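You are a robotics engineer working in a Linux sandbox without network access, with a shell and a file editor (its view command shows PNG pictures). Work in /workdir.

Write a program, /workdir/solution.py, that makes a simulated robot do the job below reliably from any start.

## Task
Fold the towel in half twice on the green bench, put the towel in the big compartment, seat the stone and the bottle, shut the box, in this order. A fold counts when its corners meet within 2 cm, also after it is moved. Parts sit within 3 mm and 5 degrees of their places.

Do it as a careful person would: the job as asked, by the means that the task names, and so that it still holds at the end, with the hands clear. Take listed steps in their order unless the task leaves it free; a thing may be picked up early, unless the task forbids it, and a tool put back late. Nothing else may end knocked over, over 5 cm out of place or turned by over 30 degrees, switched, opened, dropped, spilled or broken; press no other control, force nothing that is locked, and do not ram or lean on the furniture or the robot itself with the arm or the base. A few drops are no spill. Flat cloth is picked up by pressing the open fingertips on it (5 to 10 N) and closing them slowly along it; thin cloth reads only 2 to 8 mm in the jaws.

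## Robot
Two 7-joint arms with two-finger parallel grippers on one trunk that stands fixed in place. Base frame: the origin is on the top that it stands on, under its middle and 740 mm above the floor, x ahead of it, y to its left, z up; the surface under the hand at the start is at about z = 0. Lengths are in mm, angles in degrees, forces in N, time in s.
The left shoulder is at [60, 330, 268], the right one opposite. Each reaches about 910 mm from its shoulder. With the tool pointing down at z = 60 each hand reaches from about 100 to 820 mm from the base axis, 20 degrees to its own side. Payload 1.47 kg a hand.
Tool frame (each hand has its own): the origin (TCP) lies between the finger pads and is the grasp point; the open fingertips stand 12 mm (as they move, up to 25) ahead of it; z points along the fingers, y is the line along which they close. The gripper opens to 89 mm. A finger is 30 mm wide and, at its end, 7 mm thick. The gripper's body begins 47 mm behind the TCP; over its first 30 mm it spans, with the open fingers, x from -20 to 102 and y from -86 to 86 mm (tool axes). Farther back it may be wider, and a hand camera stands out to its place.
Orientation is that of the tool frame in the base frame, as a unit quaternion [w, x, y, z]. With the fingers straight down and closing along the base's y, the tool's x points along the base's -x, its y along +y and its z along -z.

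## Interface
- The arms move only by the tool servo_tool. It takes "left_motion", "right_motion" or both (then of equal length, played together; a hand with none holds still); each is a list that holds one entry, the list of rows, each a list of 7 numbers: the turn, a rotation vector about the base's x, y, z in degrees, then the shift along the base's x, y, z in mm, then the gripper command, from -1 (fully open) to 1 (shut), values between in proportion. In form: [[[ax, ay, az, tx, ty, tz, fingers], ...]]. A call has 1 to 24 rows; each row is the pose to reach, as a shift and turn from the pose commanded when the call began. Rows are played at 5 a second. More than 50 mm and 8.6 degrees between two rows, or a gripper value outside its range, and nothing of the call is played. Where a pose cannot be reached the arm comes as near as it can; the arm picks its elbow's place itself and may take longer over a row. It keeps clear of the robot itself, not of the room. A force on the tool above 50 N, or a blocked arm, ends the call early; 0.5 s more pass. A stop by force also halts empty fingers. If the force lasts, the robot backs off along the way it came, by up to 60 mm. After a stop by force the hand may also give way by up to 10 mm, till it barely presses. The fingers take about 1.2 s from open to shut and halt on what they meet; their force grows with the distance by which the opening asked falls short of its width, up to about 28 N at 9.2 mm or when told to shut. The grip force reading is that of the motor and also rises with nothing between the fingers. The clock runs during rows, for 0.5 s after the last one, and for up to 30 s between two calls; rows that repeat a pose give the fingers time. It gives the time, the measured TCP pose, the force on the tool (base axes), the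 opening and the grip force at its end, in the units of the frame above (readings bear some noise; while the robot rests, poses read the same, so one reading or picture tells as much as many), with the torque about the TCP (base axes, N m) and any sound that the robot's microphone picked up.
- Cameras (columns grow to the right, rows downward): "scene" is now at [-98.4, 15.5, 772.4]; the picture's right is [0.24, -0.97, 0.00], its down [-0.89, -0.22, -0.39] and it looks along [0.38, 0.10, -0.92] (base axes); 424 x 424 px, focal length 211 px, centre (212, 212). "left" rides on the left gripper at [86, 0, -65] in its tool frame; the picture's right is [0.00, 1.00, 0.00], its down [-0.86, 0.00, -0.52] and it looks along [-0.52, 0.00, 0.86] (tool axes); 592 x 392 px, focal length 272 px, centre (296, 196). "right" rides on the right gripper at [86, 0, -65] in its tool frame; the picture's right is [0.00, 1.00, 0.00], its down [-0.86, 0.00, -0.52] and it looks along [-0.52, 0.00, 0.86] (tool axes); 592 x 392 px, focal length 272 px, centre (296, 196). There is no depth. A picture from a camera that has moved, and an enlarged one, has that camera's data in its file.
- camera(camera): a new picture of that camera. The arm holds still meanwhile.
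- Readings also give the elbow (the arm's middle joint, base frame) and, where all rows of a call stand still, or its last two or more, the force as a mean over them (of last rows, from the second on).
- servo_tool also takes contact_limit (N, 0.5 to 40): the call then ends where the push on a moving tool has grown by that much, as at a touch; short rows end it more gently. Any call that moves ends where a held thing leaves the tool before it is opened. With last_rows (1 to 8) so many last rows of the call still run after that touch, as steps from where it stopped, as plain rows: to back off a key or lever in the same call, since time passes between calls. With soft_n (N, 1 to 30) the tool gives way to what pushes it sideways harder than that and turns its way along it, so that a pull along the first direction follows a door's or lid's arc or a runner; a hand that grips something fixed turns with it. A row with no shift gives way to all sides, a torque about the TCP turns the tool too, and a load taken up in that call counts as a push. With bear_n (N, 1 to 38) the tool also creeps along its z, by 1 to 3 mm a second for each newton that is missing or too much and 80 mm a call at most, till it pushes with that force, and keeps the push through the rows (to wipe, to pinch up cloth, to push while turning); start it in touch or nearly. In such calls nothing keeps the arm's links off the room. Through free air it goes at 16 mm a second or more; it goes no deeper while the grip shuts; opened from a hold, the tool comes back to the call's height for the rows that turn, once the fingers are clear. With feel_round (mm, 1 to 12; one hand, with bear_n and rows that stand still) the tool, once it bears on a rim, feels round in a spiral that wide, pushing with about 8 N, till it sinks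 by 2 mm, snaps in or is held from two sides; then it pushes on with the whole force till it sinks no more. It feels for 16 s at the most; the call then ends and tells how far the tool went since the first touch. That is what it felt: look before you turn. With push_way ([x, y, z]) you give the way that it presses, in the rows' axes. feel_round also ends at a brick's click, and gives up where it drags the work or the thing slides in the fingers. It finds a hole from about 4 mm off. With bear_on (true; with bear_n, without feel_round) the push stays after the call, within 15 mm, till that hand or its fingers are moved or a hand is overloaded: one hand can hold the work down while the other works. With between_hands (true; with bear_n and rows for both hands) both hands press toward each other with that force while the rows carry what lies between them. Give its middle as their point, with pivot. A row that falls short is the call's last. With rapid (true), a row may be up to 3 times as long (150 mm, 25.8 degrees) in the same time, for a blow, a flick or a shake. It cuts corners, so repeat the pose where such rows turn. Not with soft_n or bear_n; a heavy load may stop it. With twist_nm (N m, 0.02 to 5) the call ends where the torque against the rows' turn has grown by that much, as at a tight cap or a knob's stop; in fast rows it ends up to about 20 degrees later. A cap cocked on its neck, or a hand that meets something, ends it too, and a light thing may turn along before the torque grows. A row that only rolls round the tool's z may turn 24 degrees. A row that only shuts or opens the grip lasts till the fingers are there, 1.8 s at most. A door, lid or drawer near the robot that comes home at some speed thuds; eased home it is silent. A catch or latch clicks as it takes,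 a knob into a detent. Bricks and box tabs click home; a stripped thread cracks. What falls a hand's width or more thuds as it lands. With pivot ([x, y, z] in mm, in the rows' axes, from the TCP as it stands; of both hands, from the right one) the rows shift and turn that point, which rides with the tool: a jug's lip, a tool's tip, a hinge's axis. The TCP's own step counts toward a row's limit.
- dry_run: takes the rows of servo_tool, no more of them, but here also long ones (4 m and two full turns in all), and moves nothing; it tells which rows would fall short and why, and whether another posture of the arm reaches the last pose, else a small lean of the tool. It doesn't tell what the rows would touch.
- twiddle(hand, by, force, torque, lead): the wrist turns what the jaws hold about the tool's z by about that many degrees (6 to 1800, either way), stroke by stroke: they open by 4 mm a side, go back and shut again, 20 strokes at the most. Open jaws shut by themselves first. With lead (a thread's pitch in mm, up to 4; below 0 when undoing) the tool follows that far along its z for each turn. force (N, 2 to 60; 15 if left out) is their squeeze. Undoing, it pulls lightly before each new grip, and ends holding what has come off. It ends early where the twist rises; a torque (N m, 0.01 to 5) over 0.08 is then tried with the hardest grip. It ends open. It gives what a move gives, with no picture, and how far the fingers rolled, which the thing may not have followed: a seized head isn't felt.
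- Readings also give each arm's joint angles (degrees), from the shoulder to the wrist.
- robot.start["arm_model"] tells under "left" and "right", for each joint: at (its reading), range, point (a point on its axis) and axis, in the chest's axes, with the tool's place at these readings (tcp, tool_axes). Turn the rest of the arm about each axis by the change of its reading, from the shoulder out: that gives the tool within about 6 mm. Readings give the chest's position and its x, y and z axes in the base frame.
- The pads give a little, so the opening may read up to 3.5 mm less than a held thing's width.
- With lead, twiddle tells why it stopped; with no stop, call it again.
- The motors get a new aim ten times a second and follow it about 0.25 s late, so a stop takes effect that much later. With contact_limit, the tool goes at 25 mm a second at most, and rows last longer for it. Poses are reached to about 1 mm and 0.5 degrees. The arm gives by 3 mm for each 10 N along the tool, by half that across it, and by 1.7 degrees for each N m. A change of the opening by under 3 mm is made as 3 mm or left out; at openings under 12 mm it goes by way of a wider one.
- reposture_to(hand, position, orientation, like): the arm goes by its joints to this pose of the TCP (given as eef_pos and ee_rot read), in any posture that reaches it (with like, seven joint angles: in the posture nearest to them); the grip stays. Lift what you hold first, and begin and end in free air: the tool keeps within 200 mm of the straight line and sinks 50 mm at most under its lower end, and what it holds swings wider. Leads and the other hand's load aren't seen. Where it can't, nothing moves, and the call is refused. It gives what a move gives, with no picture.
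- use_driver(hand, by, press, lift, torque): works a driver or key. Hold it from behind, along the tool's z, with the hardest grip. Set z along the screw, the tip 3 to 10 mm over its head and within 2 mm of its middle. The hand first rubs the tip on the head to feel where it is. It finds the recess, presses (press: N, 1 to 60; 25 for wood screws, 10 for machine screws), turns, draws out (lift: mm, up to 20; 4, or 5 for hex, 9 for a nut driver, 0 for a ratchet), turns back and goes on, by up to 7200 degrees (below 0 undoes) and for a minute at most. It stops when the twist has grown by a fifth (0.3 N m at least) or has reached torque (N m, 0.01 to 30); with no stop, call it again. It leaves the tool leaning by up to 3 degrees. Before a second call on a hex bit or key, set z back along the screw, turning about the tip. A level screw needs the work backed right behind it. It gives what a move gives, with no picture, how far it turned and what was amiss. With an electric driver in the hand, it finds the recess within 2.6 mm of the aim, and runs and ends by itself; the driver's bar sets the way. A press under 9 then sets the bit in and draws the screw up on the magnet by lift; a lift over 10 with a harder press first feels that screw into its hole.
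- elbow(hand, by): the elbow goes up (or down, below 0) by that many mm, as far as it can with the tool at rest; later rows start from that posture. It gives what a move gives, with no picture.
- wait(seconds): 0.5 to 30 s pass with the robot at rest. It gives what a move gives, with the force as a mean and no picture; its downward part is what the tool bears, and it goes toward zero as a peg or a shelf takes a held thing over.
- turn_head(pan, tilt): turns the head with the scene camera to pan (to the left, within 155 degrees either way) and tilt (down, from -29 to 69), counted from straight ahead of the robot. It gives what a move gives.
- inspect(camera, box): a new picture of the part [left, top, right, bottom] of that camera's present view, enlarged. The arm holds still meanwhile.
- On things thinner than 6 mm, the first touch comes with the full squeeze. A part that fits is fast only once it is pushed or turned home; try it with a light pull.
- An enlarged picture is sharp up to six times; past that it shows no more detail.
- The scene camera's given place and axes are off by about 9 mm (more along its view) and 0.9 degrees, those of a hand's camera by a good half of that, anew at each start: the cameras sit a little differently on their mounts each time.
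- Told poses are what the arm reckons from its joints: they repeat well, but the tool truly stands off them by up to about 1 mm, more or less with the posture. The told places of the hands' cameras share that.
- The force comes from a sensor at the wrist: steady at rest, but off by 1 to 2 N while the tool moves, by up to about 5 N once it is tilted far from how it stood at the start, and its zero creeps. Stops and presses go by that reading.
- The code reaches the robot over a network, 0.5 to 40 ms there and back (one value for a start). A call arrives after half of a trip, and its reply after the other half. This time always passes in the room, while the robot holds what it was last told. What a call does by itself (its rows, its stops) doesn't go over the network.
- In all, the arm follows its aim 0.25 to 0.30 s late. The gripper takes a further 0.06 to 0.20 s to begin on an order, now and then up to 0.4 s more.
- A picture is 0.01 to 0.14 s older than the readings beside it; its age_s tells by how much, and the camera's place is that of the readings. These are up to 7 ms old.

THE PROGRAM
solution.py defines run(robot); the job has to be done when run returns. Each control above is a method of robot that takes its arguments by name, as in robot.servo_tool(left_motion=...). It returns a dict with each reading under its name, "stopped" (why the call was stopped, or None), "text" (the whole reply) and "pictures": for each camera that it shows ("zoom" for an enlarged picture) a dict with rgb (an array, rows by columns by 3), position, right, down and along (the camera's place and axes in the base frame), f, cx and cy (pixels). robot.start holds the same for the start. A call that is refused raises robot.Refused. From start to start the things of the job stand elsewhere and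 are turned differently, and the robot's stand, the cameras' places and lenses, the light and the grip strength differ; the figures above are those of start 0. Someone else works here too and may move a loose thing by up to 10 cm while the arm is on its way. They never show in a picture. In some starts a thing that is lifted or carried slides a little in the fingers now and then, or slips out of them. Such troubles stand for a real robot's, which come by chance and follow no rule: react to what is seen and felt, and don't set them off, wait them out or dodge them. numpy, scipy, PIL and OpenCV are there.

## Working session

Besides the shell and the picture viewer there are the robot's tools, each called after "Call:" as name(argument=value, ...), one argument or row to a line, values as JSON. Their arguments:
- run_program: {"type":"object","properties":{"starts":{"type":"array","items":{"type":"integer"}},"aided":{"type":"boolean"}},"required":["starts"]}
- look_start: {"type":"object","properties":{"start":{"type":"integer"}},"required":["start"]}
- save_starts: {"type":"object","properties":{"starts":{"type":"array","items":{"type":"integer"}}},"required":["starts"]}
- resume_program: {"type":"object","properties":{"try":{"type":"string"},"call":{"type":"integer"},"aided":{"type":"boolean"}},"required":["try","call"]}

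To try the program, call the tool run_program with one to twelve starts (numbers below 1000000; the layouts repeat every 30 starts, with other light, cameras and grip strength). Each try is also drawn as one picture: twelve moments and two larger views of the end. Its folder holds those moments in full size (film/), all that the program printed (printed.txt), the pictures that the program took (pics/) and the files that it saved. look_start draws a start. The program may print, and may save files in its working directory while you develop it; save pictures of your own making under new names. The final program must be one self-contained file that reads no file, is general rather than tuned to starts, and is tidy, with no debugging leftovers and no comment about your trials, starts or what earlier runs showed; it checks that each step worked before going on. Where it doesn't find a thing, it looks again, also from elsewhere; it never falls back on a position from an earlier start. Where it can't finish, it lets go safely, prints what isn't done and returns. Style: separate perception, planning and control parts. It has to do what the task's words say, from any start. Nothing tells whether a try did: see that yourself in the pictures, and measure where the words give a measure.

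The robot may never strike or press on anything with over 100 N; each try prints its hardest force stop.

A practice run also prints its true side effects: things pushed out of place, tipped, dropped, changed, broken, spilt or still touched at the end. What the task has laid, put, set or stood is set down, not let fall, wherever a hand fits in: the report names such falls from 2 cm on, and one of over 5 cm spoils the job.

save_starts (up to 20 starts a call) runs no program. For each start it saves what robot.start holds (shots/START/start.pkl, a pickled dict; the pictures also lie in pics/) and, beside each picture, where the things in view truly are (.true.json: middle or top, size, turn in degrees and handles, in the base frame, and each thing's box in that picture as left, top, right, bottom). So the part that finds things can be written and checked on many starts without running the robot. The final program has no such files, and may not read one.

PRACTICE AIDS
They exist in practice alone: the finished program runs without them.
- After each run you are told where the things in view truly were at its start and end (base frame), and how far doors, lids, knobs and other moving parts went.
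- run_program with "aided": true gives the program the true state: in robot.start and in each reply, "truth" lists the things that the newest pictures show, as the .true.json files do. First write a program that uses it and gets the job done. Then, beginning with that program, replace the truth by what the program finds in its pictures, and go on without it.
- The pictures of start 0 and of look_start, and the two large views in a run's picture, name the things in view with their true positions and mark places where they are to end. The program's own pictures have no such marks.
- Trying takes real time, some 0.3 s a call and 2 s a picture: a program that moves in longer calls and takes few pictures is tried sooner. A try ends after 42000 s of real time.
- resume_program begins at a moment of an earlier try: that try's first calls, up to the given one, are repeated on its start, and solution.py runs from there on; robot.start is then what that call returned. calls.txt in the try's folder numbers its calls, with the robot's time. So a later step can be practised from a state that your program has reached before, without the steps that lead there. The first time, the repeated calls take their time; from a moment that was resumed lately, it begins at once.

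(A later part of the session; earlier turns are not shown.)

```bash
cd /workdir && cat src/j_folder.py; cat src/k_job.py
```

```text
class Folder:
    """Handles the towel. `stroke` is the last one that laid it down, at the frame `station`; that is None once its folds are spoilt."""

    FOUR_LAYERS, TIP_REACHES, BARE_READING = (3.65, 8.0), np.array([(14.5, 14.5), (18.5, 9.0), (9.0, 18.5)]), 0.8
    ALL_LAYERS = {"flip": 1.7, "stow": 4.0}

    def __init__(self, place, packer):
        self.place, self.arms, self.eyes, self.packer = place, place.arms, place.eyes, packer
        self.planner = StrokePlanner(place.room, place.things["box"], place.edges)
        self.stance = self.state = self.stroke = self.station = self.middle = None
        self.failed_bites, self.shifts_made, self.spreads_made = [], 0, 0

    @property
    def hands(self):
        return [jaw.hand for jaw in self.stance]

    @property
    def joints(self):
        return {hand: self.arms.joints(hand) for hand in self.hands}

    @property
    def holding(self):
        return [self.arms.holds_cloth(hand) for hand in self.hands]

    @property
    def loose(self):
        return {name: thing.prism for name, thing in self.place.things.items() if name in SEATS}

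    def _check_grip(self):
        if not all(self.holding):
            raise Trouble("the towel is not in the fingers")

    def _see(self, hand):
        return Towel([self.eyes.look(hand)], self.place.bench)

    def _play(self, states, openings=None, **options):
        openings = [self.arms.opening[self.hands[0]]] * len(states) if openings is None else openings
        paths = {jaw.hand: [jaw.pose(state[index], max(opening, 3.0)) for state, opening in zip(states, openings)]
                 for index, jaw in enumerate(self.stance)}
        touched = self.arms.play(paths, dict.fromkeys(paths, openings), lenient=True, **options)
        self.state = states[-1].copy()
        return touched

    def _glide(self, states, step, settle=0, **options):
        return self._play([*glide([self.state, *states], step), *[states[-1]] * settle], **options)

    def _at_height(self, height):
        return np.c_[self.state[:, :3], np.full(len(self.state), height), self.state[:, 4]]

    def _tip_height(self):
        return self.arms.pose(self.hands[0]).outward([0, 0, tip_length(0.0)])[2]

    def _choose(self, holds):
        """The best course for one of the holds, with the loose things taken out of its way."""
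        place = self.place
        spots = self.failed_bites + [prism.centre for prism in self.loose.values() if place.towel.covers(prism)] * 3
        wary = [replace(hold, cost=hold.cost + 25 * sum(norm(bite[:2] - spot) < 35 for bite in hold.bites for spot in spots))
                for hold in holds]
        for course in self.planner.courses(wary, place.towel, self.loose, self.shifts_made):
            approaches = [plan_approach(part, place.room.without(*SEATS)) for part in (course, course.sequel)[:1 + course.ends_at_berth]]
            if all(approach is not None for approach in approaches):
                stuck = (name for name in reversed(SEATS) if not self.packer.clear(name, partial(course.leeway, place.towel)))
                return self._choose(holds) if any(map(self.planner.shun, stuck)) else (course, approaches)
        raise Trouble("the hands do not get at the towel")

    def _box_has_moved(self):
        """Looks at the box, and plans anew if it is not where it was. Returns whether that is so."""
        place = self.place
        place.look_round(place.things["box"])
        shifted = norm(place.things["box"].prism.corners() - self.planner.box.corners()).max() > 6
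        if shifted:
            self.planner = StrokePlanner(place.room, place.things["box"], place.edges)
        return shifted

    def _laid(self, stroke, station):
        self.stroke, self.station, self.middle, self.shifts_made = stroke, station, stroke.middle(station), 0
        self.spreads_made = self.spreads_made + 1 if stroke is SPREAD else 0

    def _feel(self, frame, floor):
        """Pats a spot with the shut fingertips. Returns how far over the height `floor` they come to rest."""
        over = PAT.state(frame[None], 0.0, floor + 24.0)
        height = max(self.state[0, 3], over[0, 3])
        self._glide([self._at_height(height), PAT.state(frame[None], 0.0, height), over], 20.0, settle=2)
        self._glide([self._at_height(floor + 4.0)], 6.0, contact_limit=4.0)
        self._play([self._at_height(self._tip_height())] * 7, bear_n=PAT.force)
        felt = self._tip_height() - floor
        note("FEEL", floor, felt); _S["feel"] = felt
        self._glide([over], 20.0)
        return felt

    def _find_stack(self, stroke, guess, floor):
        """Looks at the four tips from over the cloth. Returns the frame of the twice folded towel."""
        self._glide([PAT.state(placed(guess, 12.0, 75.0 * stroke.side * (self.stance[0].side != stroke.side))[None], 0.0, 95.0)], 30.0)
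        self._play([self.state], [0.0])
        towel = Towel([self.eyes.look(self.hands[0])], self.place.bench, floor + 3.0, "box" if floor else "bench")
        peek2("loosed", self); tw("loosed", guess)
        return placed(towel.square_corner(*stroke.tips(towel.aligned(guess))), 0.0, 0.0, -45 * stroke.side)

    def _tips_meet(self, stroke, stack, floor, reaches):
        """Feels whether all four layers come within one of these reaches of the corner of the twice folded towel."""
        spots = (placed(stack, ahead - 7.0, stroke.side * (aside - 15.0)) for ahead, aside in reaches)
        tw("tips", stack)
        meet = any(self.FOUR_LAYERS[0] < self._feel(spot, floor) < self.FOUR_LAYERS[1] for spot in spots)
        self._glide([self._at_height(90.0)], 20.0)
        hfelt(stack)
        return meet

    def _aim_pinch(self, course):
        """Looks at the corner from just over it. Returns the frames for the pinch."""
        bite, way = course.carry[0][0, :3], course.stroke.side
        tip = placed(bite, -PINCH_ROOM, -way * PINCH_INSET, 45 * way)
        corner = self._see(self.hands[0]).corner_near(tip[:2], tip[2], 15.0, 0.1)
        if corner is None:
            raise Trouble("the towel is not where it was")
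        frame = next(hold.bites[0] for hold in pinching_holds(corner.frame, corner.spread) if hold.stroke == course.stroke)
        tw(f"pinch {corner.point - tip[:2]} {corner.spread:.0f} {wrap(frame[2] - bite[2]):.0f}", frame)
        return np.r_[frame[:2], bite[2] + wrap(frame[2] - bite[2])][None]

    def _take_stance(self, jaw, state):
        self.stance, self.state = (jaw,), state
        self.arms.move({jaw.hand: jaw.pose(state[0], max(self.arms.opening[jaw.hand], 3.0))}, step=20.0, settle=1)

    def _arrive(self, course, approach):
        """Brings the open jaw over the start of a course."""
        place, (jaw,) = self.place, course.stance
        place.rest(other(jaw.hand))
        place.rise(jaw.hand)
        self.arms.grip({jaw.hand: course.stroke.opening})
        place.go(jaw.hand, approach)
        self._take_stance(jaw, course.carry[0] + [0, 0, 0, 75.0, 0])

    def _take_hold(self, course):
        """Presses the fingertips on the cloth and, unless it is only to slide, rubs it up between them."""
        rub, (jaw,) = RUBS[course.stroke.kind], course.stance
        frames = self._aim_pinch(course) if course.stroke.kind == "pinch" else course.carry[0][:, :3]
        if not self.place.towel.is_seen_by(self.eyes.look(jaw.hand)):
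            raise Trouble("the towel is not where it was")
        self._glide([rub.state(frames, rub.first, 44.0)], 20.0, settle=3)
        self._glide([rub.state(frames, rub.first)], 6.0, contact_limit=6.0)
        if (self.arms.pose(jaw.hand).point - jaw.pose(self.state[0], rub.first).point)[2] > 14:
            raise Trouble("the fingers met something under the towel")
        if not self.place.towel.is_seen_by(self.eyes.look(jaw.hand)):
            raise Trouble("the towel is not where it was")
        if course.stroke is not SHIFT:
            self._play([rub.state(frames, opening) for opening in rub.openings], rub.openings, bear_n=rub.force)
            self._play([self.state] * 3)
            self._check_grip()
            if self.arms.width(jaw.hand) > 20:
                raise Trouble("the fingers hold more than cloth")

    def _slide(self, course):
        """Slides the towel over the bench."""
        start, pressing = course.carry[0][0, :3], {"bear_n": RUBS["shift"].force, "push_way": [0.0, 0.0, -1.0]}
        self._play([self._at_height(2.0)] * 3, **pressing)
        self._glide(course.lay, 12.0, settle=2, **pressing)
        hslide(self, 7.5)
        self._glide([self._at_height(80.0)], 20.0)
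        self.middle = moved(np.r_[self.place.towel.prism.centre, 0.0], start, course.station)[:2]
        self.station = None if self.station is None else moved(self.station, start, course.station)
        self.shifts_made += 1

    def _scoop(self, course):
        """Reaches under the hem that stands out over the bench's edge, raises it and shuts the jaw on it."""
        shut, openings = course.carry[0], np.r_[np.linspace(FULL_OPENING, 0.0, 9), 0.0, 0.0]
        peek2("pushed", self); tw("pushed", placed(shut[0], -SCOOP_DEPTH, -course.stroke.offsets[0]))
        self._glide([scooping_state(shut, FULL_OPENING, 40.0, -15.0)], 20.0, settle=3)
        if not self._glide([scooping_state(shut, FULL_OPENING, *key) for key in SCOOP_WAYS[course.stroke.kind]], 10.0, contact_limit=7.0):
            peek2("raised", self)
            self._play([scooping_state(shut, opening) for opening in openings], openings)
            self._play([self.state] * 2)
            peek2("bitten", self); tw(f"bitten {self.arms.width(self.hands[0])}", placed(shut[0], -SCOOP_DEPTH, -course.stroke.offsets[0]))
            if self.arms.width(self.hands[0]) > self.ALL_LAYERS[course.stroke.kind]:
                return
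            self._play([scooping_state(shut, opening) for opening in openings[::-1]], openings[::-1])
        self._glide([scooping_state(shut, FULL_OPENING, 40.0, down) for down in (20, -40)], 10.0)
        raise Trouble("the hem of the towel was not scooped up whole")

    def _release(self, stroke):
        """Opens the jaws, rising so that a tilted one does not dig in, draws them off the hem and lifts them."""
        (opening, back, away), parts = stroke.release, np.r_[np.linspace(0, 1, 4 if stroke is HALVE else 9)[1:], 1.0]
        step = np.c_[placed(self.state, -back) - self.state[:, :3], np.abs(np.sin(np.radians(self.state[:, 4:]))) * (opening / 2, 0.0)]
        self._play([self.state + part * step for part in parts], opening * parts)
        over_the_wall = 0.55 * max(self.state[0, 4], 0.0) * (stroke.kind == "stow")
        self._glide([np.c_[placed(self.state, back - away), self.state[:, 3:] + (2.0 + over_the_wall, 0.0)]], 6.0)
        self._glide([self._at_height(85.0)], 15.0)

    def _lift(self, course):
        self.station = None
        self._glide(course.carry[1:], 22.0 if course.stroke.scooped else 32.0, settle=2)
        self._check_grip()

    def _spread(self, course):
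        """Draws the hanging towel out over the bench."""
        self._glide(course.lay, 20.0, settle=1)
        self._check_grip()
        self._release(SPREAD)
        self._laid(SPREAD, course.station)

    def _aim_halving(self, station):
        """The station that suits the corners on the bench, or None unless the hands' cameras show both lying flat."""
        sights = [self._see(hand) for hand in self.hands]
        corners = [next(filter(None, (towel.corner_near(tips[:2], tips[2], 80.0, 0.4) for towel in towels)), None)
                   for tips, towels in zip(HALVE.tips(station), (sights, sights[::-1]))]
        note("resting", [c and (Rect(station[:2], station[2], (0, 0)).inward(c.point), round(c.spread), round(c.merit, 2)) for c in corners]); tw("resting", station)
        if None in corners or abs(norm(corners[0].point - corners[1].point) - TOWEL_SIDE) > 12:
            return None
        left, right = (corner.point for corner in corners)
        return np.r_[(left + right) / 2, station[2] + wrap(heading(left_of(right - left)) - station[2])]

    def _stretch(self):
        """Moves the hands apart till the hem between them is taut. Returns how far apart they are then."""
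        apart, tensions = at_height(unit(self.state[:, :2] - self.state[::-1, :2]), 0.0), []
        for _ in range(16):
            self._play([self.state + np.c_[1.25 * apart, np.zeros((2, 2))]] * 3)
            tensions.append(-np.mean([self.arms.force(hand) @ way for hand, way in zip(self.hands, apart)]))
            if tensions[-1] - min(tensions[-4:]) > 1.0:
                break
        note("SPAN", norm(self.state[0, :2] - self.state[1, :2]), np.round(tensions, 1))
        return norm(self.state[0, :2] - self.state[1, :2]) - 2.0

    def _spread_from_air(self, hand, top):
        """Draws out on the bench a towel that hangs from a hand near `top`."""
        course = self.planner.spreading(hand, top, self.loose)
        if course is None:
            raise Trouble("there is no room to lay the towel down")
        self.place.steer(hand, course.stance[0].pose(course.carry[0][0]))
        self.stance, self.state = course.stance, course.carry[0]
        self._lift(course)
        self._spread(course)

    def _unfurl(self, pinch):
        """Gets two corners of the pinched towel into the hands and halves it, or else lays it down again."""
        unfurler = Unfurler(self.place, pinch.meeting)
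        try:
            depth = unfurler.unfurl()
        except Trouble:
            return self._spread_from_air(unfurler.give_up(), pinch.meeting.top)
        return self._halve(pinch.sequel, pinch.meeting.runner, depth)

    def _halve(self, course, runner, depth):
        """Lays the lower half on the bench and the held corners on its corners."""
        stash(self, course, depth)
        self.stance, self.state = course.stance, course.carry[0]
        self.arms.move({jaw.hand: jaw.pose(state) for jaw, state in zip(self.stance, self.state)}, step=20.0, settle=2, lenient=True)
        inset = TOWEL_SIDE - HOLDER_GRIP[1] - self._stretch()
        grips = [(depth, inset) if hand == runner else HOLDER_GRIP for hand in self.hands]
        states = halving_states(course, course.station, grips)
        self._glide([spanned(state, norm(states[0][0, :2] - states[0][1, :2])) for state in course.carry[1:-1]] + states[:1], 28.0, settle=5)
        peek2("hang", self)
        for tries_left in (2, 1, 0):
            self._glide(states[1:SIGHTING + 1], 22.0, settle=1)
            self._check_grip()
            peek2("lay", self)
            sighted = self._aim_halving(course.station)
            if sighted is not None or not tries_left:
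                break
            self._glide([states[2], states[1] + [0, 0, 0, 40, 0]], 28.0, settle=5)
        for key, step in ((5, 18.0), (6, 16.0), (7, 10.0)):
            station = course.station if sighted is None else sighted
            self._glide([halving_states(course, station, grips)[key]], step, settle=1)
            self._check_grip()
            better = self._aim_halving(station) if key == 5 else None
            sighted = sighted if better is None else better
        peek2("down", self); tw("down", station)
        self._release(HALVE)
        peek2("off", self); tw("halved", station)
        self._laid(HALVE, station)
        self.station = sighted

    def _flip(self, course):
        """Lays the held end on the other one and checks both folds."""
        stroke, (jaw,), stowing = course.stroke, course.stance, STOWS[-course.stroke.side]
        station = placed(np.r_[self._see(jaw.hand).square_corner(*stroke.tips(course.station))[:2], course.station[2]], -stroke.length)
        guess = placed(station, stroke.length, 0.0, 180.0)
        peek2("carried", self); tw(f"carried {station - course.station}", guess)
        self._glide([state + np.r_[station - course.station, 0, 0] for state in course.lay], 14.0, settle=1)
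        self._check_grip()
        peek2("landed", self); tw("landed", guess)
        self._release(stroke)
        self._laid(stroke, station)
        self._take_stance(Jaw(jaw.hand, -jaw.side), PAT.state(placed(guess, 12.0)[None], 0.0, 95.0))
        stack = self._find_stack(stowing, guess, 0.0)
        bare = max((placed(stack, ahead, aside * stowing.side) for ahead, aside in ((-16, 0), (-16, 30), (10, -26), (35, -26))),
                   key=lambda frame: min(self.planner.room.clearance(frame[:2]), 30.0))
        if not self._tips_meet(stowing, stack, self._feel(bare, 0.0), self.TIP_REACHES):
            self.station = None

    def _check_stowed(self, jaw, hold):
        """Feels the corners of the towel in the box."""
        place, box, stroke, (station,) = self.place, self.planner.box, hold.stroke, hold.bites
        over = PAT.state(placed(station, 12.0)[None], 0.0, 95.0)
        if jaw != replace(self.stance[0], lean=0.0) or stroke != self.stroke:
            place.rest(other(jaw.hand))
            place.rise(jaw.hand)
            self.arms.grip({jaw.hand: stroke.release[0]})
            place.travel(jaw.hand, jaw.pose(over[0]).shifted(20 * UP))
        self._take_stance(jaw, over)
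        stack = self._find_stack(stroke, station, BOX_FLOOR)
        ledge = placed(np.r_[self.planner.compartment.centre, station[2]], -52.0, -97.5 * stroke.side)
        bare = self._feel(ledge, box.height if box.distance(ledge) > -BOX_WALL else INSERT_TOP)
        floor = BOX_FLOOR + (bare if abs(bare - self.BARE_READING) < 0.8 else self.BARE_READING)
        if norm(stack - station) > 45 or not self._tips_meet(stroke, stack, floor, self.TIP_REACHES.clip(max=16.5)):
            self.station = None

    def _stow(self, course):
        """Lays the folded towel in the box and checks its corners."""
        stroke, station, (jaw,) = course.stroke, course.station, course.stance
        peek2("carried", self); tw("carried", self.state[0])
        self._glide(course.lay, 16.0, settle=1)
        peek2("landed", self); tw("landed", station)
        self._release(stroke)
        self._laid(stroke, station)
        if feeler := self.planner.feeler(jaw, stroke, station):
            self._check_stowed(*feeler)

    def let_go(self):
        """Opens the fingers close over whatever is under them and takes the hands up."""
        arms = self.arms
        if not self.stance:
            return
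        hands, self.stance = [hand for hand in HANDS if hand in self.hands or arms.holds_cloth(hand)], None
        for hand in hands:
            if arms.holds_cloth(hand) and arms.aim[hand].point[2] > 60:
                with contextlib.suppress(Trouble):
                    arms.move({hand: arms.aim[hand].at(50.0)}, step=10.0, lenient=True, contact_limit=6.0)
        if min(arms.opening[hand] for hand in hands) < 30:
            arms.grip(dict.fromkeys(hands, 56.0), rows=4)
        middle = np.mean([arms.aim[hand].point for hand in hands], axis=0)
        with contextlib.suppress(Trouble):
            arms.move({hand: arms.aim[hand].shifted(max(100 - middle[2], 1.0) * UP) for hand in hands}, step=20.0, lenient=True)
            arms.move({hand: arms.aim[hand].shifted(25 * UP + 20 * unit(arms.aim[hand].point - middle)) for hand in hands}, lenient=True)

    @property
    def stowed(self):
        return self.station is not None and self.stroke.kind == "stow"

    def check_inside(self):
        """Looks whether all of the towel lies in the compartment."""
        place = self.place
        compartment = compartment_of(place.measure("box"))
        towel = Towel([place.look_at(at_height(compartment.centre, 20.0))], place.bench, BOX_FLOOR + 5.0)
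        note("INSIDE", compartment.distance(towel.outline).max(), towel.area)
        if compartment.distance(towel.outline).max() > 10:
            self.station = None

    def find_holds(self):
        """Looks at the towel. Returns the holds that take it further: to the next fold if the last one is good."""
        place, kind = self.place, self.stroke and self.stroke.kind
        near, self.middle = self.middle, None
        towel = place.find_towel(near)
        if towel.overlaps(place.things["box"].prism):
            self._box_has_moved()
            return plucking_holds(towel)
        if kind not in ("halve", "flip"):
            return unfolding_holds(towel, self.spreads_made)
        with contextlib.suppress(Trouble):
            if self.station is not None:
                return folded_holds(towel, self.stroke, self.station)
        return plucking_holds(towel)

    def make(self, holds):
        """Makes the stroke of the best of these holds, or slides the towel to where it can be made."""
        course, approaches = self._choose(holds)
        note("COURSE", course.stroke.kind, course.stance, course.cost, course.carry[0][:, :3].round().tolist(), course.station)
        if course.ends_at_berth:
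            if course.sequel.stroke.kind == "stow" and self._box_has_moved():
                raise Trouble("the box is not where it was")
            brink = course.sequel.brink
            course = course.fitted_to(edge_near(self.place.look_at(at_height(brink, 0.0), 300.0), brink))
            hedge(course.sequel, brink)
        self.failed_bites += list(course.carry[0][:, :2])
        try:
            self._arrive(course, approaches[0])
            self._take_hold(course)
            if course.stroke is SHIFT:
                self._slide(course)
                if course := course.sequel:
                    self._arrive(course, approaches[1])
                    self._scoop(course)
            if course:
                self._lift(course)
                {"pinch": self._unfurl, "flip": self._flip, "stow": self._stow, "spread": self._spread}[course.stroke.kind](course)
            self.failed_bites = []
        except Blocked:
            self.planner.mistrust(course)
            raise
        finally:
            self.let_go()


# ======================================================================================
# The job
# ======================================================================================

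FOLDING_SECONDS = 6000.0


def pack_towel(place, packer):
    """Folds the towel and puts it in the box, and begins again whenever a fold is spoilt."""
    folder = Folder(place, packer)
    while place.arms.reply["time"] < FOLDING_SECONDS:
        persist(lambda: folder.make(folder.find_holds()), 8)
        if folder.stowed:
            place.towel = None
            persist(folder.check_inside, 3)
        if folder.stowed:
            return
    raise Trouble("its folds did not come out neat")


def run(robot):
    place = Workplace(robot)
    packer = Packer(place)
    steps = {"find the things": lambda: persist(place.survey, 3),
             "fold the towel and put it in the box": lambda: pack_towel(place, packer),
             "seat the stone": lambda: persist(lambda: packer.seat("stone"), 12),
             "seat the bottle": lambda: persist(lambda: packer.seat("bottle"), 12),
             "shut the box": lambda: persist(lambda: packer.seat("lid"), 12)}
    for index, step in enumerate(steps.values()):
        try:
            step()
        except SETBACKS as setback:
            print(f"Not done: {'; '.join(list(steps)[index:])} ({setback}).")
            break
    with contextlib.suppress(Trouble):
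        place.rest(*HANDS)
```

```bash
cd /workdir && sh dev/lg2.sh 226_start434 | head -70 | cut -c1-260
```

```text
[50 67s] TOWEL seen top 58 [[186,-159,1],[185,-228,18],[191,-217,14],[250,-73,1]] 60 169
[98 176s] COURSE spread ('left', -1, 0.0),) -9.81 [[226, -96, 90.0]] [132. -66. -15.]
[149 262s] TEXT heard: thud
[150 266s] STOP servo_tool stopped in row 1 (right hand): the held thing left the tool
[150 267s] TROUBLE stopped in row 1 (right hand): the held thing left the tool; the commanded pose is now the measured one
[155 273s] COURSE spread ('right', -1, 0.0),) -5.45 [[346, -112, 225.0]] [ 550. -176. 165.]
[184 320s] COURSE spread ('right', -1, 0.0),) -23.75 [[395, -68, 135.0]] [528. -88. 165.]
[193 335s] TROUBLE the towel is not in the fingers
[199 344s] TROUBLE the towel is not in view
[218 366s] COURSE spread ('right', -1, 0.0),) 7.15 [[321, -469, 45.0]] [ 506. -198. 150.]
[224 377s] TROUBLE the fingers met something under the towel
[246 399s] COURSE spread ('right', -1, 0.0),) 24.29 [[317, -537, 45.0]] [ 506. -198. 150.]
[252 417s] TROUBLE the fingers met something under the towel
[274 438s] COURSE spread ('right', 1, 24.0),) 44.38 [[229, -446, 90.0]] [528. 0. 195.]
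[280 477s] TROUBLE the fingers met something under the towel
[302 503s] COURSE spread ('right', -1, 0.0),) 4.09 [[294, -510, 315.0]] [ 462. -242. 495.]
[308 515s] TROUBLE the fingers met something under the towel
[330 539s] COURSE spread ('right', 1, 24.0),) 46.57 [[269, -451, 90.0]] [528. 0. 195.]
[336 556s] TROUBLE the fingers met something under the towel
[358 584s] COURSE spread ('right', -1, 0.0),) 27.7 [[299, -501, 315.0]] [ 462. -242. 495.]
[364 597s] TROUBLE the fingers met something under the towel
[386 621s] COURSE spread ('right', -1, 24.0),) 56.27 [[251, -506, 315.0]] [ 132. -110. 375.]
[392 634s] TROUBLE the fingers met something under the towel
[414 659s] COURSE spread ('right', 1, 24.0),) 79.3 [[273, -477, 90.0]] [528. 0. 195.]
[420 671s] TROUBLE the fingers met something under the towel
```

```bash
cd /workdir && sed -n 298,590p src/g_strokes.py
```

```text
            way, run = hold.stroke.side, towel.smooth_run(corner.index, hold.stroke.side)
            flat = towel.thinness(placed(corner.frame, 26.0)) * hem(corner.index + 35 * way) * np.sqrt(hem(corner.index + 60 * way))
            holds.append(replace(hold, cost=190 * (1 - corner.merit ** 0.75 * flat ** 0.27 * min(run / 70, 1.0))))
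            index = corner.index + way * int(np.clip(run - 20, 30, CORNER_ROOM))
            holds.append(Hold(SPREAD, [bite(index)], spreading - 20 * corner.merit - 10 * hem(index)))
    return holds


def folded_holds(towel, stroke, station):
    """The next holds on a towel that a stroke has folded at a station."""
    middle = np.r_[towel.prism.centre, station[2] + wrap(towel.prism.yaw - station[2], 90.0)]
    size = np.ptp(np.percentile(towel.seen_from(middle), (8, 92), axis=0), axis=0)
    excess = size - (HALF_SIDE, stroke.width)
    note("folded?", excess, towel.area / size.prod())
    if (excess > 22).any() or (excess < -22).any() or not 0.9 < towel.area / size.prod() < 1.06:
        raise Trouble("the outline of the towel is not that of the fold")
    if stroke.kind == "flip":
        return stowing_holds(towel.square_corner(placed(towel.aligned(middle), size[0] / 2, -stroke.side * size[1] / 2, 135 * stroke.side)))
    tips = {end: towel.square_corner(placed(middle, -size[0] / 2, end * size[1] / 2, -45 * end))[:2] for end in FLIPS}
    return [Hold(FLIPS[end], [np.r_[tips[end], heading(tips[-end] - tips[end])]]) for end in FLIPS]


def arm_margin(hand, joints, room, opening):
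    """How far a working arm is from its limits and from the room."""
    tool = arm_chain(hand, joints)[2]
    prisms = [prism for prism in (*room.prisms.values(), *FEET[:2], *FEET[4:]) if (tool.point[..., 2] < prism.height + 100).any()]
    points = gripper_points(opening)
    from_shoulder = (norm(arm_spheres(hand, joints) - SHOULDER[other(hand)]) - SPHERE_RADII).min(-1)
    return np.min([3 * (joint_slack(joints) - 3), reach_slack(joints) - 3, room_gap(hand, joints, room.walls) - 13,
                   3 * things_gap(tool, points, prisms), things_gap(tool, points, FEET[2:4]) - 21,
                   *np.nan_to_num([from_shoulder - 148, 2 * (80 - np.abs(joints[..., 4])), 3 * (joints[..., 5] - 4)])], axis=0)


def pair_margin(joints):
    """How far the working arms are from each other, or the one from the resting other."""
    gap = arms_gap({**{hand: resting_posture(hand) for hand in HANDS}, **joints})
    return 5 * (gap - 4) if len(joints) == 2 else 2 * (gap - 33)


def poise(stance, frames, height, tilts, room, opening=3.0, enough=25.0):
    """Tilts each jaw at its frames so as to give its arm enough room. Returns the states, the margins and the windings.

    A winding counts the full turns by which a wrist differs from its jaw's facing; it cannot change on the way.
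    """
    frames = np.array(frames)
    states = np.concatenate([frames, np.broadcast_to([height, 0.0], frames.shape[:2] + (2,))], -1)
    joints, margins = np.full(frames.shape[:2] + (7,), np.nan), np.full(frames.shape[:2], -99.0)
    for (index, jaw), tilt in itertools.product(enumerate(stance), tilts):
        tight = np.flatnonzero((margins[index] < enough) & (margins[:index] > 0).all(0))
        trial = upright_posture(jaw.hand, jaw.pose(np.c_[states[index, tight, :4], np.full(len(tight), tilt)], opening))
        tight, trial = tight[np.isfinite(trial[:, 0])], trial[np.isfinite(trial[:, 0])]
        margin = arm_margin(jaw.hand, trial, room, opening)
        better = margin > margins[index, tight] + 4
        states[index, tight[better], 4] = tilt
        joints[index, tight[better]], margins[index, tight[better]] = trial[better], margin[better]
    margin = np.minimum(margins.min(0), pair_margin({jaw.hand: postures for jaw, postures in zip(stance, joints)}))
    return states, margin, windings(stance, states, joints)


def windings(stance, states, joints):
    turns = [(posture[..., 0] - posture[..., 6] - state[..., 2] + 90 * jaw.side + 180) / 360
             for jaw, state, posture in zip(stance, states, joints)]
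    return np.nan_to_num(np.round(turns)).astype(int)


def tightness(margin):
    """The cost of working with so little room."""
    return np.where(margin > 0, 100 / (np.clip(margin, 0, 40) + 4), np.inf)


def glide(states, step):
    """Closely spaced states of the jaws through the given ones; two jaws turn about their middle."""
    rows = []
    for start, goal in zip(states, states[1:]):
        turned = (goal - start)[:, 2].mean()
        middles = start[:, :2].mean(0), goal[:, :2].mean(0)
        spokes = start[:, :2] - middles[0], (goal[:, :2] - middles[1]) @ turn(2, turned)[:2, :2]
        length = norm((goal - start)[:, [0, 1, 3]].mean(0)) + abs(np.radians(turned)) * norm(spokes).max() + norm(spokes[1] - spokes[0]).max()
        for part in np.linspace(0, 1, int(max(length / step, norm((goal - start)[:, [2, 4]]).max() / 7)) + 2)[1:]:
            state = start + (goal - start) * part
            state[:, :2] = state[:, :2].mean(0) + (spokes[0] + (spokes[1] - spokes[0]) * part) @ turn(2, -turned * part)[:2, :2]
            rows.append(state)
    return np.array(rows)


def way_margin(stance, joints, states, room, opening=3.0):
    """The least margin of the arms as they follow the jaws through these states."""
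    if np.isnan(list(joints.values())).any():
        return -99.0
    rows = glide(states, 45.0)
    postures = {jaw.hand: follow(jaw.hand, joints[jaw.hand], jaw.pose(rows[:, index], opening)) for index, jaw in enumerate(stance)}
    return min([pair_margin(postures).min()] + [arm_margin(hand, postures[hand], room, opening).min() for hand in postures])


def postures_at(stance, state):
    return {jaw.hand: upright_posture(jaw.hand, jaw.pose(own)) for jaw, own in zip(stance, state)}


@dataclass
class Course:
    """A planned stroke: the jaws' states from the bite till they hang at the station, and from there till they let go.

    A pinch ends at a `meeting` of the hands and a shift may end at a berth; the course `sequel` goes on from there.
    """
    stroke: Stroke
    stance: tuple
    station: np.ndarray
    carry: list
    lay: list
    cost: float
    meeting: Meeting = None
    sequel: "Course" = None

    def sweeps(self, towel, points):
        """How far points lie from the part of the bench that the towel and the jaws pass over."""
        def jaw_at(state, opening):
            return self.stance[0].pose(state[0], opening).outward(gripper_points(opening))[:36, :2]

        sheet, ring = [placed(self.station, *corner)[:2] for corner in self.stroke.sheet.corners()], direction(np.arange(0, 360, 45))
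        spots = [jaw_at(self.carry[0], 56.0)]
        if self.stroke.kind == "flip":
            spots += [sheet, jaw_at(self.lay[-1], FULL_OPENING), self.stroke.tips(self.station)[0][:2] + 50 * ring]
        elif self.stroke.kind == "stow":
            spots.append(self.carry[2][0, :2] + 90 * ring)
        elif self.stroke is SHIFT:
            frames = np.r_[self.carry[0], glide(self.carry + self.lay, 40.0)[:, 0]][:, :3]
            spots += [moved(at_height(point, 0.0), frames[0], frames)[:, :2] for point in towel.outline[::20]]
        elif self.stroke is SPREAD:
            spots += [towel.outline, self.carry[-2][0, :2] + 45 * ring, sheet]
        else:
            spots = [*spots, towel.outline, self.meeting.top[:2] + 40 * ring] if self.meeting else [sheet]
        hull = cv2.approxPolyDP(cv2.convexHull(np.concatenate(spots).astype(np.float32)), 2.0, True)[:, 0]
        gaps = reduce(np.maximum, ((points - start) @ left_of(unit(start - end)) for start, end in zip(hull, np.roll(hull, -1, 0))))
        return np.minimum(gaps, self.sequel.sweeps(towel, points)) if self.sequel else gaps

    def leeway(self, towel, name, points):
        """How much farther than need be each set of a thing's points lies from the way of the towel and the jaws."""
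        return self.sweeps(towel, points).min(-1) - LEEWAY[name] / (1 if self.stroke.kind in ("spread", "pinch") else 4)

    @property
    def ends_at_berth(self):
        return self.stroke is SHIFT and self.sequel is not None

    @property
    def brink(self):
        """The frame on the bench's edge at which a scoop is made."""
        return placed(self.carry[0][0], OVERHANG - SCOOP_DEPTH)

    def fitted_to(self, brink):
        """This shift and the scoop after it, for a bench whose edge turns out to lie at the frame `brink`."""
        def fitted(states):
            return [np.r_[moved(state[0], scoop.brink, brink), state[0, 3:]][None] for state in states]

        scoop = self.sequel
        sequel = replace(scoop, carry=fitted(scoop.carry[:3]) + scoop.carry[3:])
        if scoop.stroke.kind == "flip":
            sequel = replace(scoop, station=moved(scoop.station, scoop.brink, brink), carry=fitted(scoop.carry), lay=fitted(scoop.lay))
        return replace(self, station=moved(self.station, scoop.brink, brink), lay=fitted(self.lay), sequel=sequel)


def spanned(state, span):
    """The state of two jaws with them that far apart."""
    middle = state[:, :2].mean(0)
    return np.c_[middle + unit(state[:, :2] - middle) * span / 2, state[:, 2:]]


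def halving_states(course, station, grips):
    """The jaws' states on the way of a halving, for fingertips that hold at (depth, inset) from their corners."""
    states = []
    for key, planned, slope in zip(HALVE.way, [course.carry[-1], *course.lay], (90, 90, 100, 135, 95, 55, 25, 0)):
        keys = [key + (depth - 12.0) * direction(-slope) for depth, _ in grips]
        states.append(np.array([(*placed(station, along, side * (HALF_SIDE - inset)), height, own[4])
                                for (along, height), (_, inset), side, own in zip(keys, grips, (1, -1), planned)]))
    return states


def compartment_of(box):
    return replace(COMPARTMENT, centre=box.pose.outward(at_height(COMPARTMENT.centre, 0.0))[:2], yaw=box.yaw)


class StrokePlanner:
    """Finds for a hold the hands and the station from which the later strokes can be made too."""

    SHIFTING, RUNS, HANDLE_TURNS = 16.0, np.arange(0.0, 441.0, 40.0), (90.0, 0.0, 45.0, -45.0)

    def __init__(self, room, box, edges):
        room = room.without("towel", *SEATS)
        self.box, self.compartment, self.room = box.prism, compartment_of(box), room.with_open_box()
        self.grid = Grid(room.bench.centre, np.ptp(room.bench.corners(), axis=0) / 2 + 60, 8.0)
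        self.clearance = room.clearance(self.grid.points)
        self.edges = edges[self._lane(edges, np.arange(30, 211, 30)).min(0) > 0]
        self.frames, self.stations, self.meetings, self.berths, self.dead_ends = {}, {}, {}, {}, set()
        self.in_the_way = {"stone": 5.0, "bottle": 10.0, "lid": 10.0}

    def shun(self, name):
        """Makes courses that have a thing in their way cost more. Returns whether that may still change the choice."""
        self.in_the_way[name] = min(5 * self.in_the_way[name], 300.0)
        return self.in_the_way[name] < 300.0

    def mistrust(self, course):
        """Makes it cost more to work where a course did on which an arm was blocked."""
        for part in filter(None, (course, course.sequel)):
            if (part.stroke, part.stance) in self.stations:
                frames, costs, _ = self.stations[part.stroke, part.stance]
                costs[norm(frames[:, :2] - part.station[:2]) < 60] += 8.0
            if part.stroke.scooped:
                berths, _, costs = self.berths[part.stroke]
                costs[:, norm(berths[:, :2] - part.brink[:2]) < 90] += 8.0

    def _lane(self, edges, depths):
        """The room beside a folded towel that lies these depths in from the edges."""
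        return np.array([np.min([self.grid.read(self.clearance, placed(edges, depth, aside), -99.0) for aside in (-78, -26, 26, 78)], axis=0)
                         for depth in depths])

    @cached_property
    def pushing(self):
        """For each of the runs and each edge: the cost of sliding a folded towel that far straight out to it."""
        handles = np.concatenate([placed(self.edges, 56.0 + run) for run in self.RUNS])
        costs = [self._passing(stance, [(handles + [0, 0, turned], 0.0, 0.0, SHIFT.opening)]).reshape(len(self.RUNS), -1)
                 for stance, turned in itertools.product(SHIFT.stances, self.HANDLE_TURNS[:2])]
        return np.maximum.accumulate(costs, 1).min(0) + tightness(2 * np.minimum.accumulate(self._lane(self.edges, 40.0 + self.RUNS)))

    def _berths(self, stroke):
        """The berths for a scooped stroke, the (stance, tilts) pairs that may make it, and for each pair its cost at each berth."""
        if stroke not in self.berths:
            berths, pairs = placed(self.edges, -OVERHANG, -stroke.sheet.centre[1]), list(itertools.product(stroke.stances, stroke.tilts))
            costs = np.array([self._scooping(stroke, berths, *pair) for pair in pairs])
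            costs += tightness(5 * self._lane(self.edges, np.arange(40.0, stroke.length, 30.0)).min(0))
            if stroke.kind == "flip":
                costs += np.min([self._costs(hold) for hold in stroke.next_holds(berths)], axis=0).clip(max=200.0) / 4
            self.berths[stroke] = berths, pairs, costs - costs.min(initial=999.0)
        return self.berths[stroke]

    def _scooping(self, stroke, berths, stance, tilts):
        """What it costs a stance to scoop the towel up at these berths and to lay it down."""
        keys = [(12.0, 60.0, tilts[0], FULL_OPENING), (52.0, 2.0, SCOOP_TILT, FULL_OPENING), (SCOOP_DEPTH, 95.0, tilts[0], 3.0)]
        keys += [(*key, 3.0) for key in stroke.scoop_keys(*tilts)[::4 if stroke.kind == "flip" else 3]]
        if stroke.kind == "flip":
            keys.append((stroke.length, 60.0, tilts[1], 30.0))
            laying = self.feeling(stance[0].reversed, placed(berths, stroke.length, 0.0, 180.0), -stroke.side)
        else:
            laying = self._workable(stroke, stance)[1].min(initial=np.inf)
        return self._passing(stance, [(*stroke.frames(berths, along), *rest) for along, *rest in keys]) + laying + stroke.tilts.index(tilts)

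    def feeling(self, jaw, frames, side):
        """What it costs a jaw to feel the tips of a twice folded towel that lies to that side of these frames."""
        keys = [(placed(frames, along, aside * side), height, -12.0, 3.0) for along, aside, height in ((12, 4, 12), (12, -25, 85))]
        return self._passing((replace(jaw, lean=0.0),), keys) / 2

    def feeler(self, jaw, stroke, station):
        """The jaw that feels the tips of a stowed towel and the hold along which it does, if it can be those of the stow; or None."""
        jaws = [Jaw(hand, side) for hand in (jaw.hand, other(jaw.hand)) for side in (jaw.side, -jaw.side)]
        holds = sorted(stowing_holds(*stroke.tips(station)), key=lambda hold: hold.stroke != stroke)
        return next(((jaw, hold) for hold in holds for jaw in jaws if np.isfinite(self.feeling(jaw, hold.bites[0][None], hold.stroke.side))), None)

    def _meeting(self, pinch, jaw):
        """Where the hands meet after a pinch: with room for the arms, and over a clear part of the bench."""
        if (pinch, jaw) not in self.meetings:
            meetings = [Meeting.after(pinch, jaw, (x, y, 480.0), swing)
                        for x, y, swing in itertools.product((350, 385, 420), range(-120, 121, 60), (0.0, 14.0, -14.0))]
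            self.meetings[pinch, jaw] = min(meetings, key=lambda meeting: tightness(meeting.margin(self.room) / 1.5)
                                            - min(self.room.clearance(meeting.top[:2]), 120) / 60)
        return self.meetings[pinch, jaw]

    @staticmethod
    def _sheets(stroke, frames):
        return np.stack([placed(frames, *point)[..., :2] for point in stroke.sheet.lattice(50)], -2)

    def _free_frames(self, stroke):
        """The stations at which the cloth has room, how much, and the cost of the strokes that would follow."""
        if stroke.kind == "stow":
            middles = np.array([(*self.compartment.centre, self.compartment.yaw + turned) for turned in range(0, 360, 90)])
            return placed(middles, -64.0, -68.0 * stroke.side), np.full(4, 99.0), np.zeros(4)
        frames = np.array(list(itertools.product(range(0, 680, 22), range(-506, 507, 22), range(0, 360, 15))), float)
        middles = placed(frames, stroke.sheet.centre[0])[:, :2]
        frames = frames[np.max([norm(middles - SHOULDER[hand][:2]) for hand in HANDS], axis=0) < 760]
        inland = np.minimum(self.clearance, -self.room.bench.distance(self.grid.points) - 28)
        margins = self.grid.read(inland, self._sheets(stroke, frames), -99.0).min(1)
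        free = np.flatnonzero(margins > 0)
        free = free[np.linspace(0, len(free) - 1, min(len(free), 2500)).astype(int)]
        onward = np.array([self._costs(hold) for hold in stroke.next_holds(frames[free])])
        onward = np.minimum(onward - onward.min(initial=999.0), 2 * self.SHIFTING)
        return frames[free], margins[free], onward.min(0)

    def _workable(self, stroke, stance):
        """The stations at which a stance can make a stroke, their costs and the hands' difference in winding."""
        if stroke not in self.frames:
            self.frames[stroke] = self._free_frames(stroke)
        if (stroke, stance) not in self.stations:
            (frames, margins, onward), first = self.frames[stroke], None
            for key in ((stroke.way[-1][0] - stroke.release[1], 10.0 if stroke is SPREAD else 45.0), *stroke.way[::-1]):
                _, margin, winding = self._poise_at(stroke, stance, frames, key)
                first = winding if first is None else first
```

View /workdir/runs/226_start434/film.png

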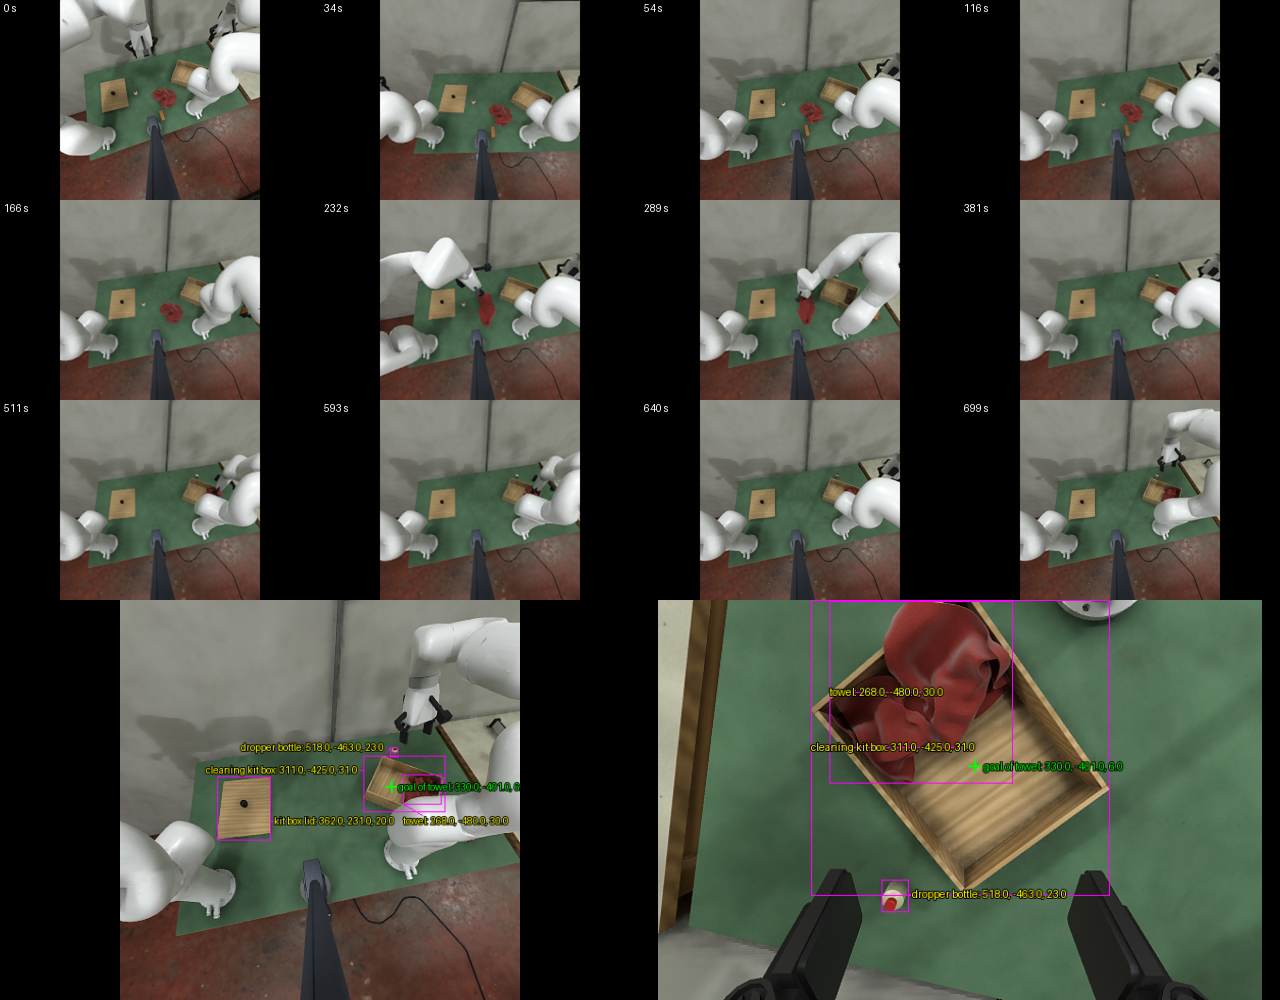

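```bash
cd /workdir && sed -n 180,200p runs/226_start434/calls.txt | cut -c1-260; grep -n "^\[19[0-9]\|^\[18[4-9]" runs/226_start434/log.txt | cut -c1-260
```

```text
180 315.6 s inspect
181 318.0 s servo_tool
182 318.1 s inspect
183 319.9 s servo_tool
184 319.9 s inspect
185 322.5 s servo_tool
186 324.6 s reposture_to
187 325.6 s servo_tool
188 325.6 s camera
189 327.2 s servo_tool
190 329.5 s servo_tool
191 329.5 s camera
192 333.5 s servo_tool
193 334.7 s servo_tool
194 337.5 s servo_tool
195 338.9 s servo_tool
196 339.7 s servo_tool
197 342.4 s reposture_to
198 343.5 s turn_head
199 343.5 s camera
200 345.7 s reposture_to
9:[184 320s] TOWEL seen spread top 30 [[37,17,8],[-54,40,10],[164,52,1],[177,39,7]] 94 231
10:[184 320s] COURSE spread (Jaw(hand='right', side=-1, lean=0.0),) -23.75 [[395.0, -68.0, 135.0]] [528. -88. 165.]
11:[193 335s] TROUBLE the towel is not in the fingers
12:[199 344s] TROUBLE the towel is not in view
```

```bash
cd /workdir && ls runs/226_start434 | head -40; ls runs/226_start434/pics | tail -60 | head -40; grep -n "with_open_box" -A16 src/f_route.py | head -60; grep -n "INSERT_TOP\|BOX_WALL\|BOX_FLOOR" src/a_head.py src/c_edges.py src/g_parts.py | head; grep -n "def holds_cloth" -A8 src/h_control.py
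```

```text
calls.txt
film
film.png
log.txt
pics
printed.txt
s050.pkl
s131.pkl
s184.pkl
s218.pkl
s246.pkl
s274.pkl
s302.pkl
s330.pkl
s358.pkl
s386.pkl
s414.pkl
s442.pkl
solution.py
v002.pkl
v006.pkl
v008.pkl
v010.pkl
v012.pkl
v014.pkl
v016.pkl
v018.pkl
v021.pkl
v023.pkl
v024.pkl
v025.pkl
v026.pkl
v028.pkl
v031.pkl
v034.pkl
v035.pkl
v036.pkl
v037.pkl
v039.pkl
v042.pkl
401_right.json
401_right.png
408_scene.json
408_scene.png
411_right.json
411_right.png
413_right.json
413_right.png
415_right.json
415_right.png
417_right.json
417_right.png
419_zoom.json
419_zoom.png
421_zoom.json
421_zoom.png
423_zoom.json
423_zoom.png
425_right.json
425_right.png
429_right.json
429_right.png
437_scene.json
437_scene.png
440_right.json
440_right.png
442_right.json
442_right.png
444_right.json
444_right.png
446_right.json
446_right.png
448_zoom.json
448_zoom.png
450_zoom.json
450_zoom.png
452_zoom.json
452_zoom.png
454_right.json
454_right.png
14:    def with_open_box(self, wall=BOX_WALL):
15-        """The same room with the four walls of the box, made so thick on their outside, in place of its whole body."""
16-        if "box" not in self.prisms:
17-            return self
18-        box = self.prisms["box"]
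19-        length, width = np.array(box.size) + 2 * (wall - BOX_WALL)
20-        sides = [((end * (length - wall) / 2, 0), (wall, width)) for end in (-1, 1)]
21-        sides += [((0, end * (width - wall) / 2), (length, wall)) for end in (-1, 1)]
22-        walls = {index: Rect(box.outward(middle), box.yaw, size, box.height) for index, (middle, size) in enumerate(sides)}
23-        return replace(self, prisms={**self.without("box").prisms, **walls})
24-
25-    def with_flat_towel(self):
26-        """The same room for fingers that may brush the towel."""
27-        return replace(self, prisms={name: replace(prism, height=0.0) if name == "towel" else prism for name, prism in self.prisms.items()})
28-
29-    def around(self, thing):
30-        """The room as the fingers find it beside a thing: without that thing and what it lies on."""
--
32:        prisms = dict((room.with_open_box(50.0) if room.prisms["box"].distance(thing.centre) < 0 else room).prisms)
33-        if "lid" in prisms:
34-            prisms["knob"] = disc(prisms["lid"].centre, 20.0, KNOB[:, 2].max())
35-        return replace(self, prisms={name: prism for name, prism in prisms.items() if prism.distance(thing.centre) > 0})
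36-
37-    def inland(self, points):
38-        """How far a thing can roll from these points before it leaves the bench or is deep in a nook of the robot."""
39-        return reduce(np.minimum, (nook.distance(points) + 50 for nook in NOOKS), -self.bench.distance(points))
40-
41-    def clearance(self, points):
42-        """How far points on the bench lie from its edge and from all that stands on it."""
43-        return reduce(np.minimum, (prism.distance(points) for prism in [*self.prisms.values(), *FEET]), -self.bench.distance(points))
44-
45-
46-def posture_gap(hand, joints, room, other_joints, opening=FULL_OPENING, load=None):
47-    """Least distance of a travelling arm from everything; `load` has points of a held thing, in tool axes."""
48-    tool = arm_chain(hand, joints)[2]
src/a_head.py:214:BOX_WALL, BOX_FLOOR, INSERT_TOP = 7.0, 6.0, 20.0
src/c_edges.py:207:    strip = at_height(Rect(np.array([0.0, 92.0]), 0.0, (150, 40)).lattice(10), INSERT_TOP)
src/c_edges.py:299:            edges = edges[box.prism.distance(over_rim) < -BOX_WALL - 3]
40:    def holds_cloth(self, hand):
41-        return self.opening[hand] < 1 and self.width(hand) > 0.8
42-
43-    def force(self, hand):
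44-        return np.array(self.reply[f"{hand}_wrist_force"], float)
45-
46-    def _rows(self, hand, poses, openings):
47-        """The rows for these poses; a hand that has fallen behind catches up over several of them."""
48-        aim, last, rows = self.aim[hand], self.aim[hand], []
```

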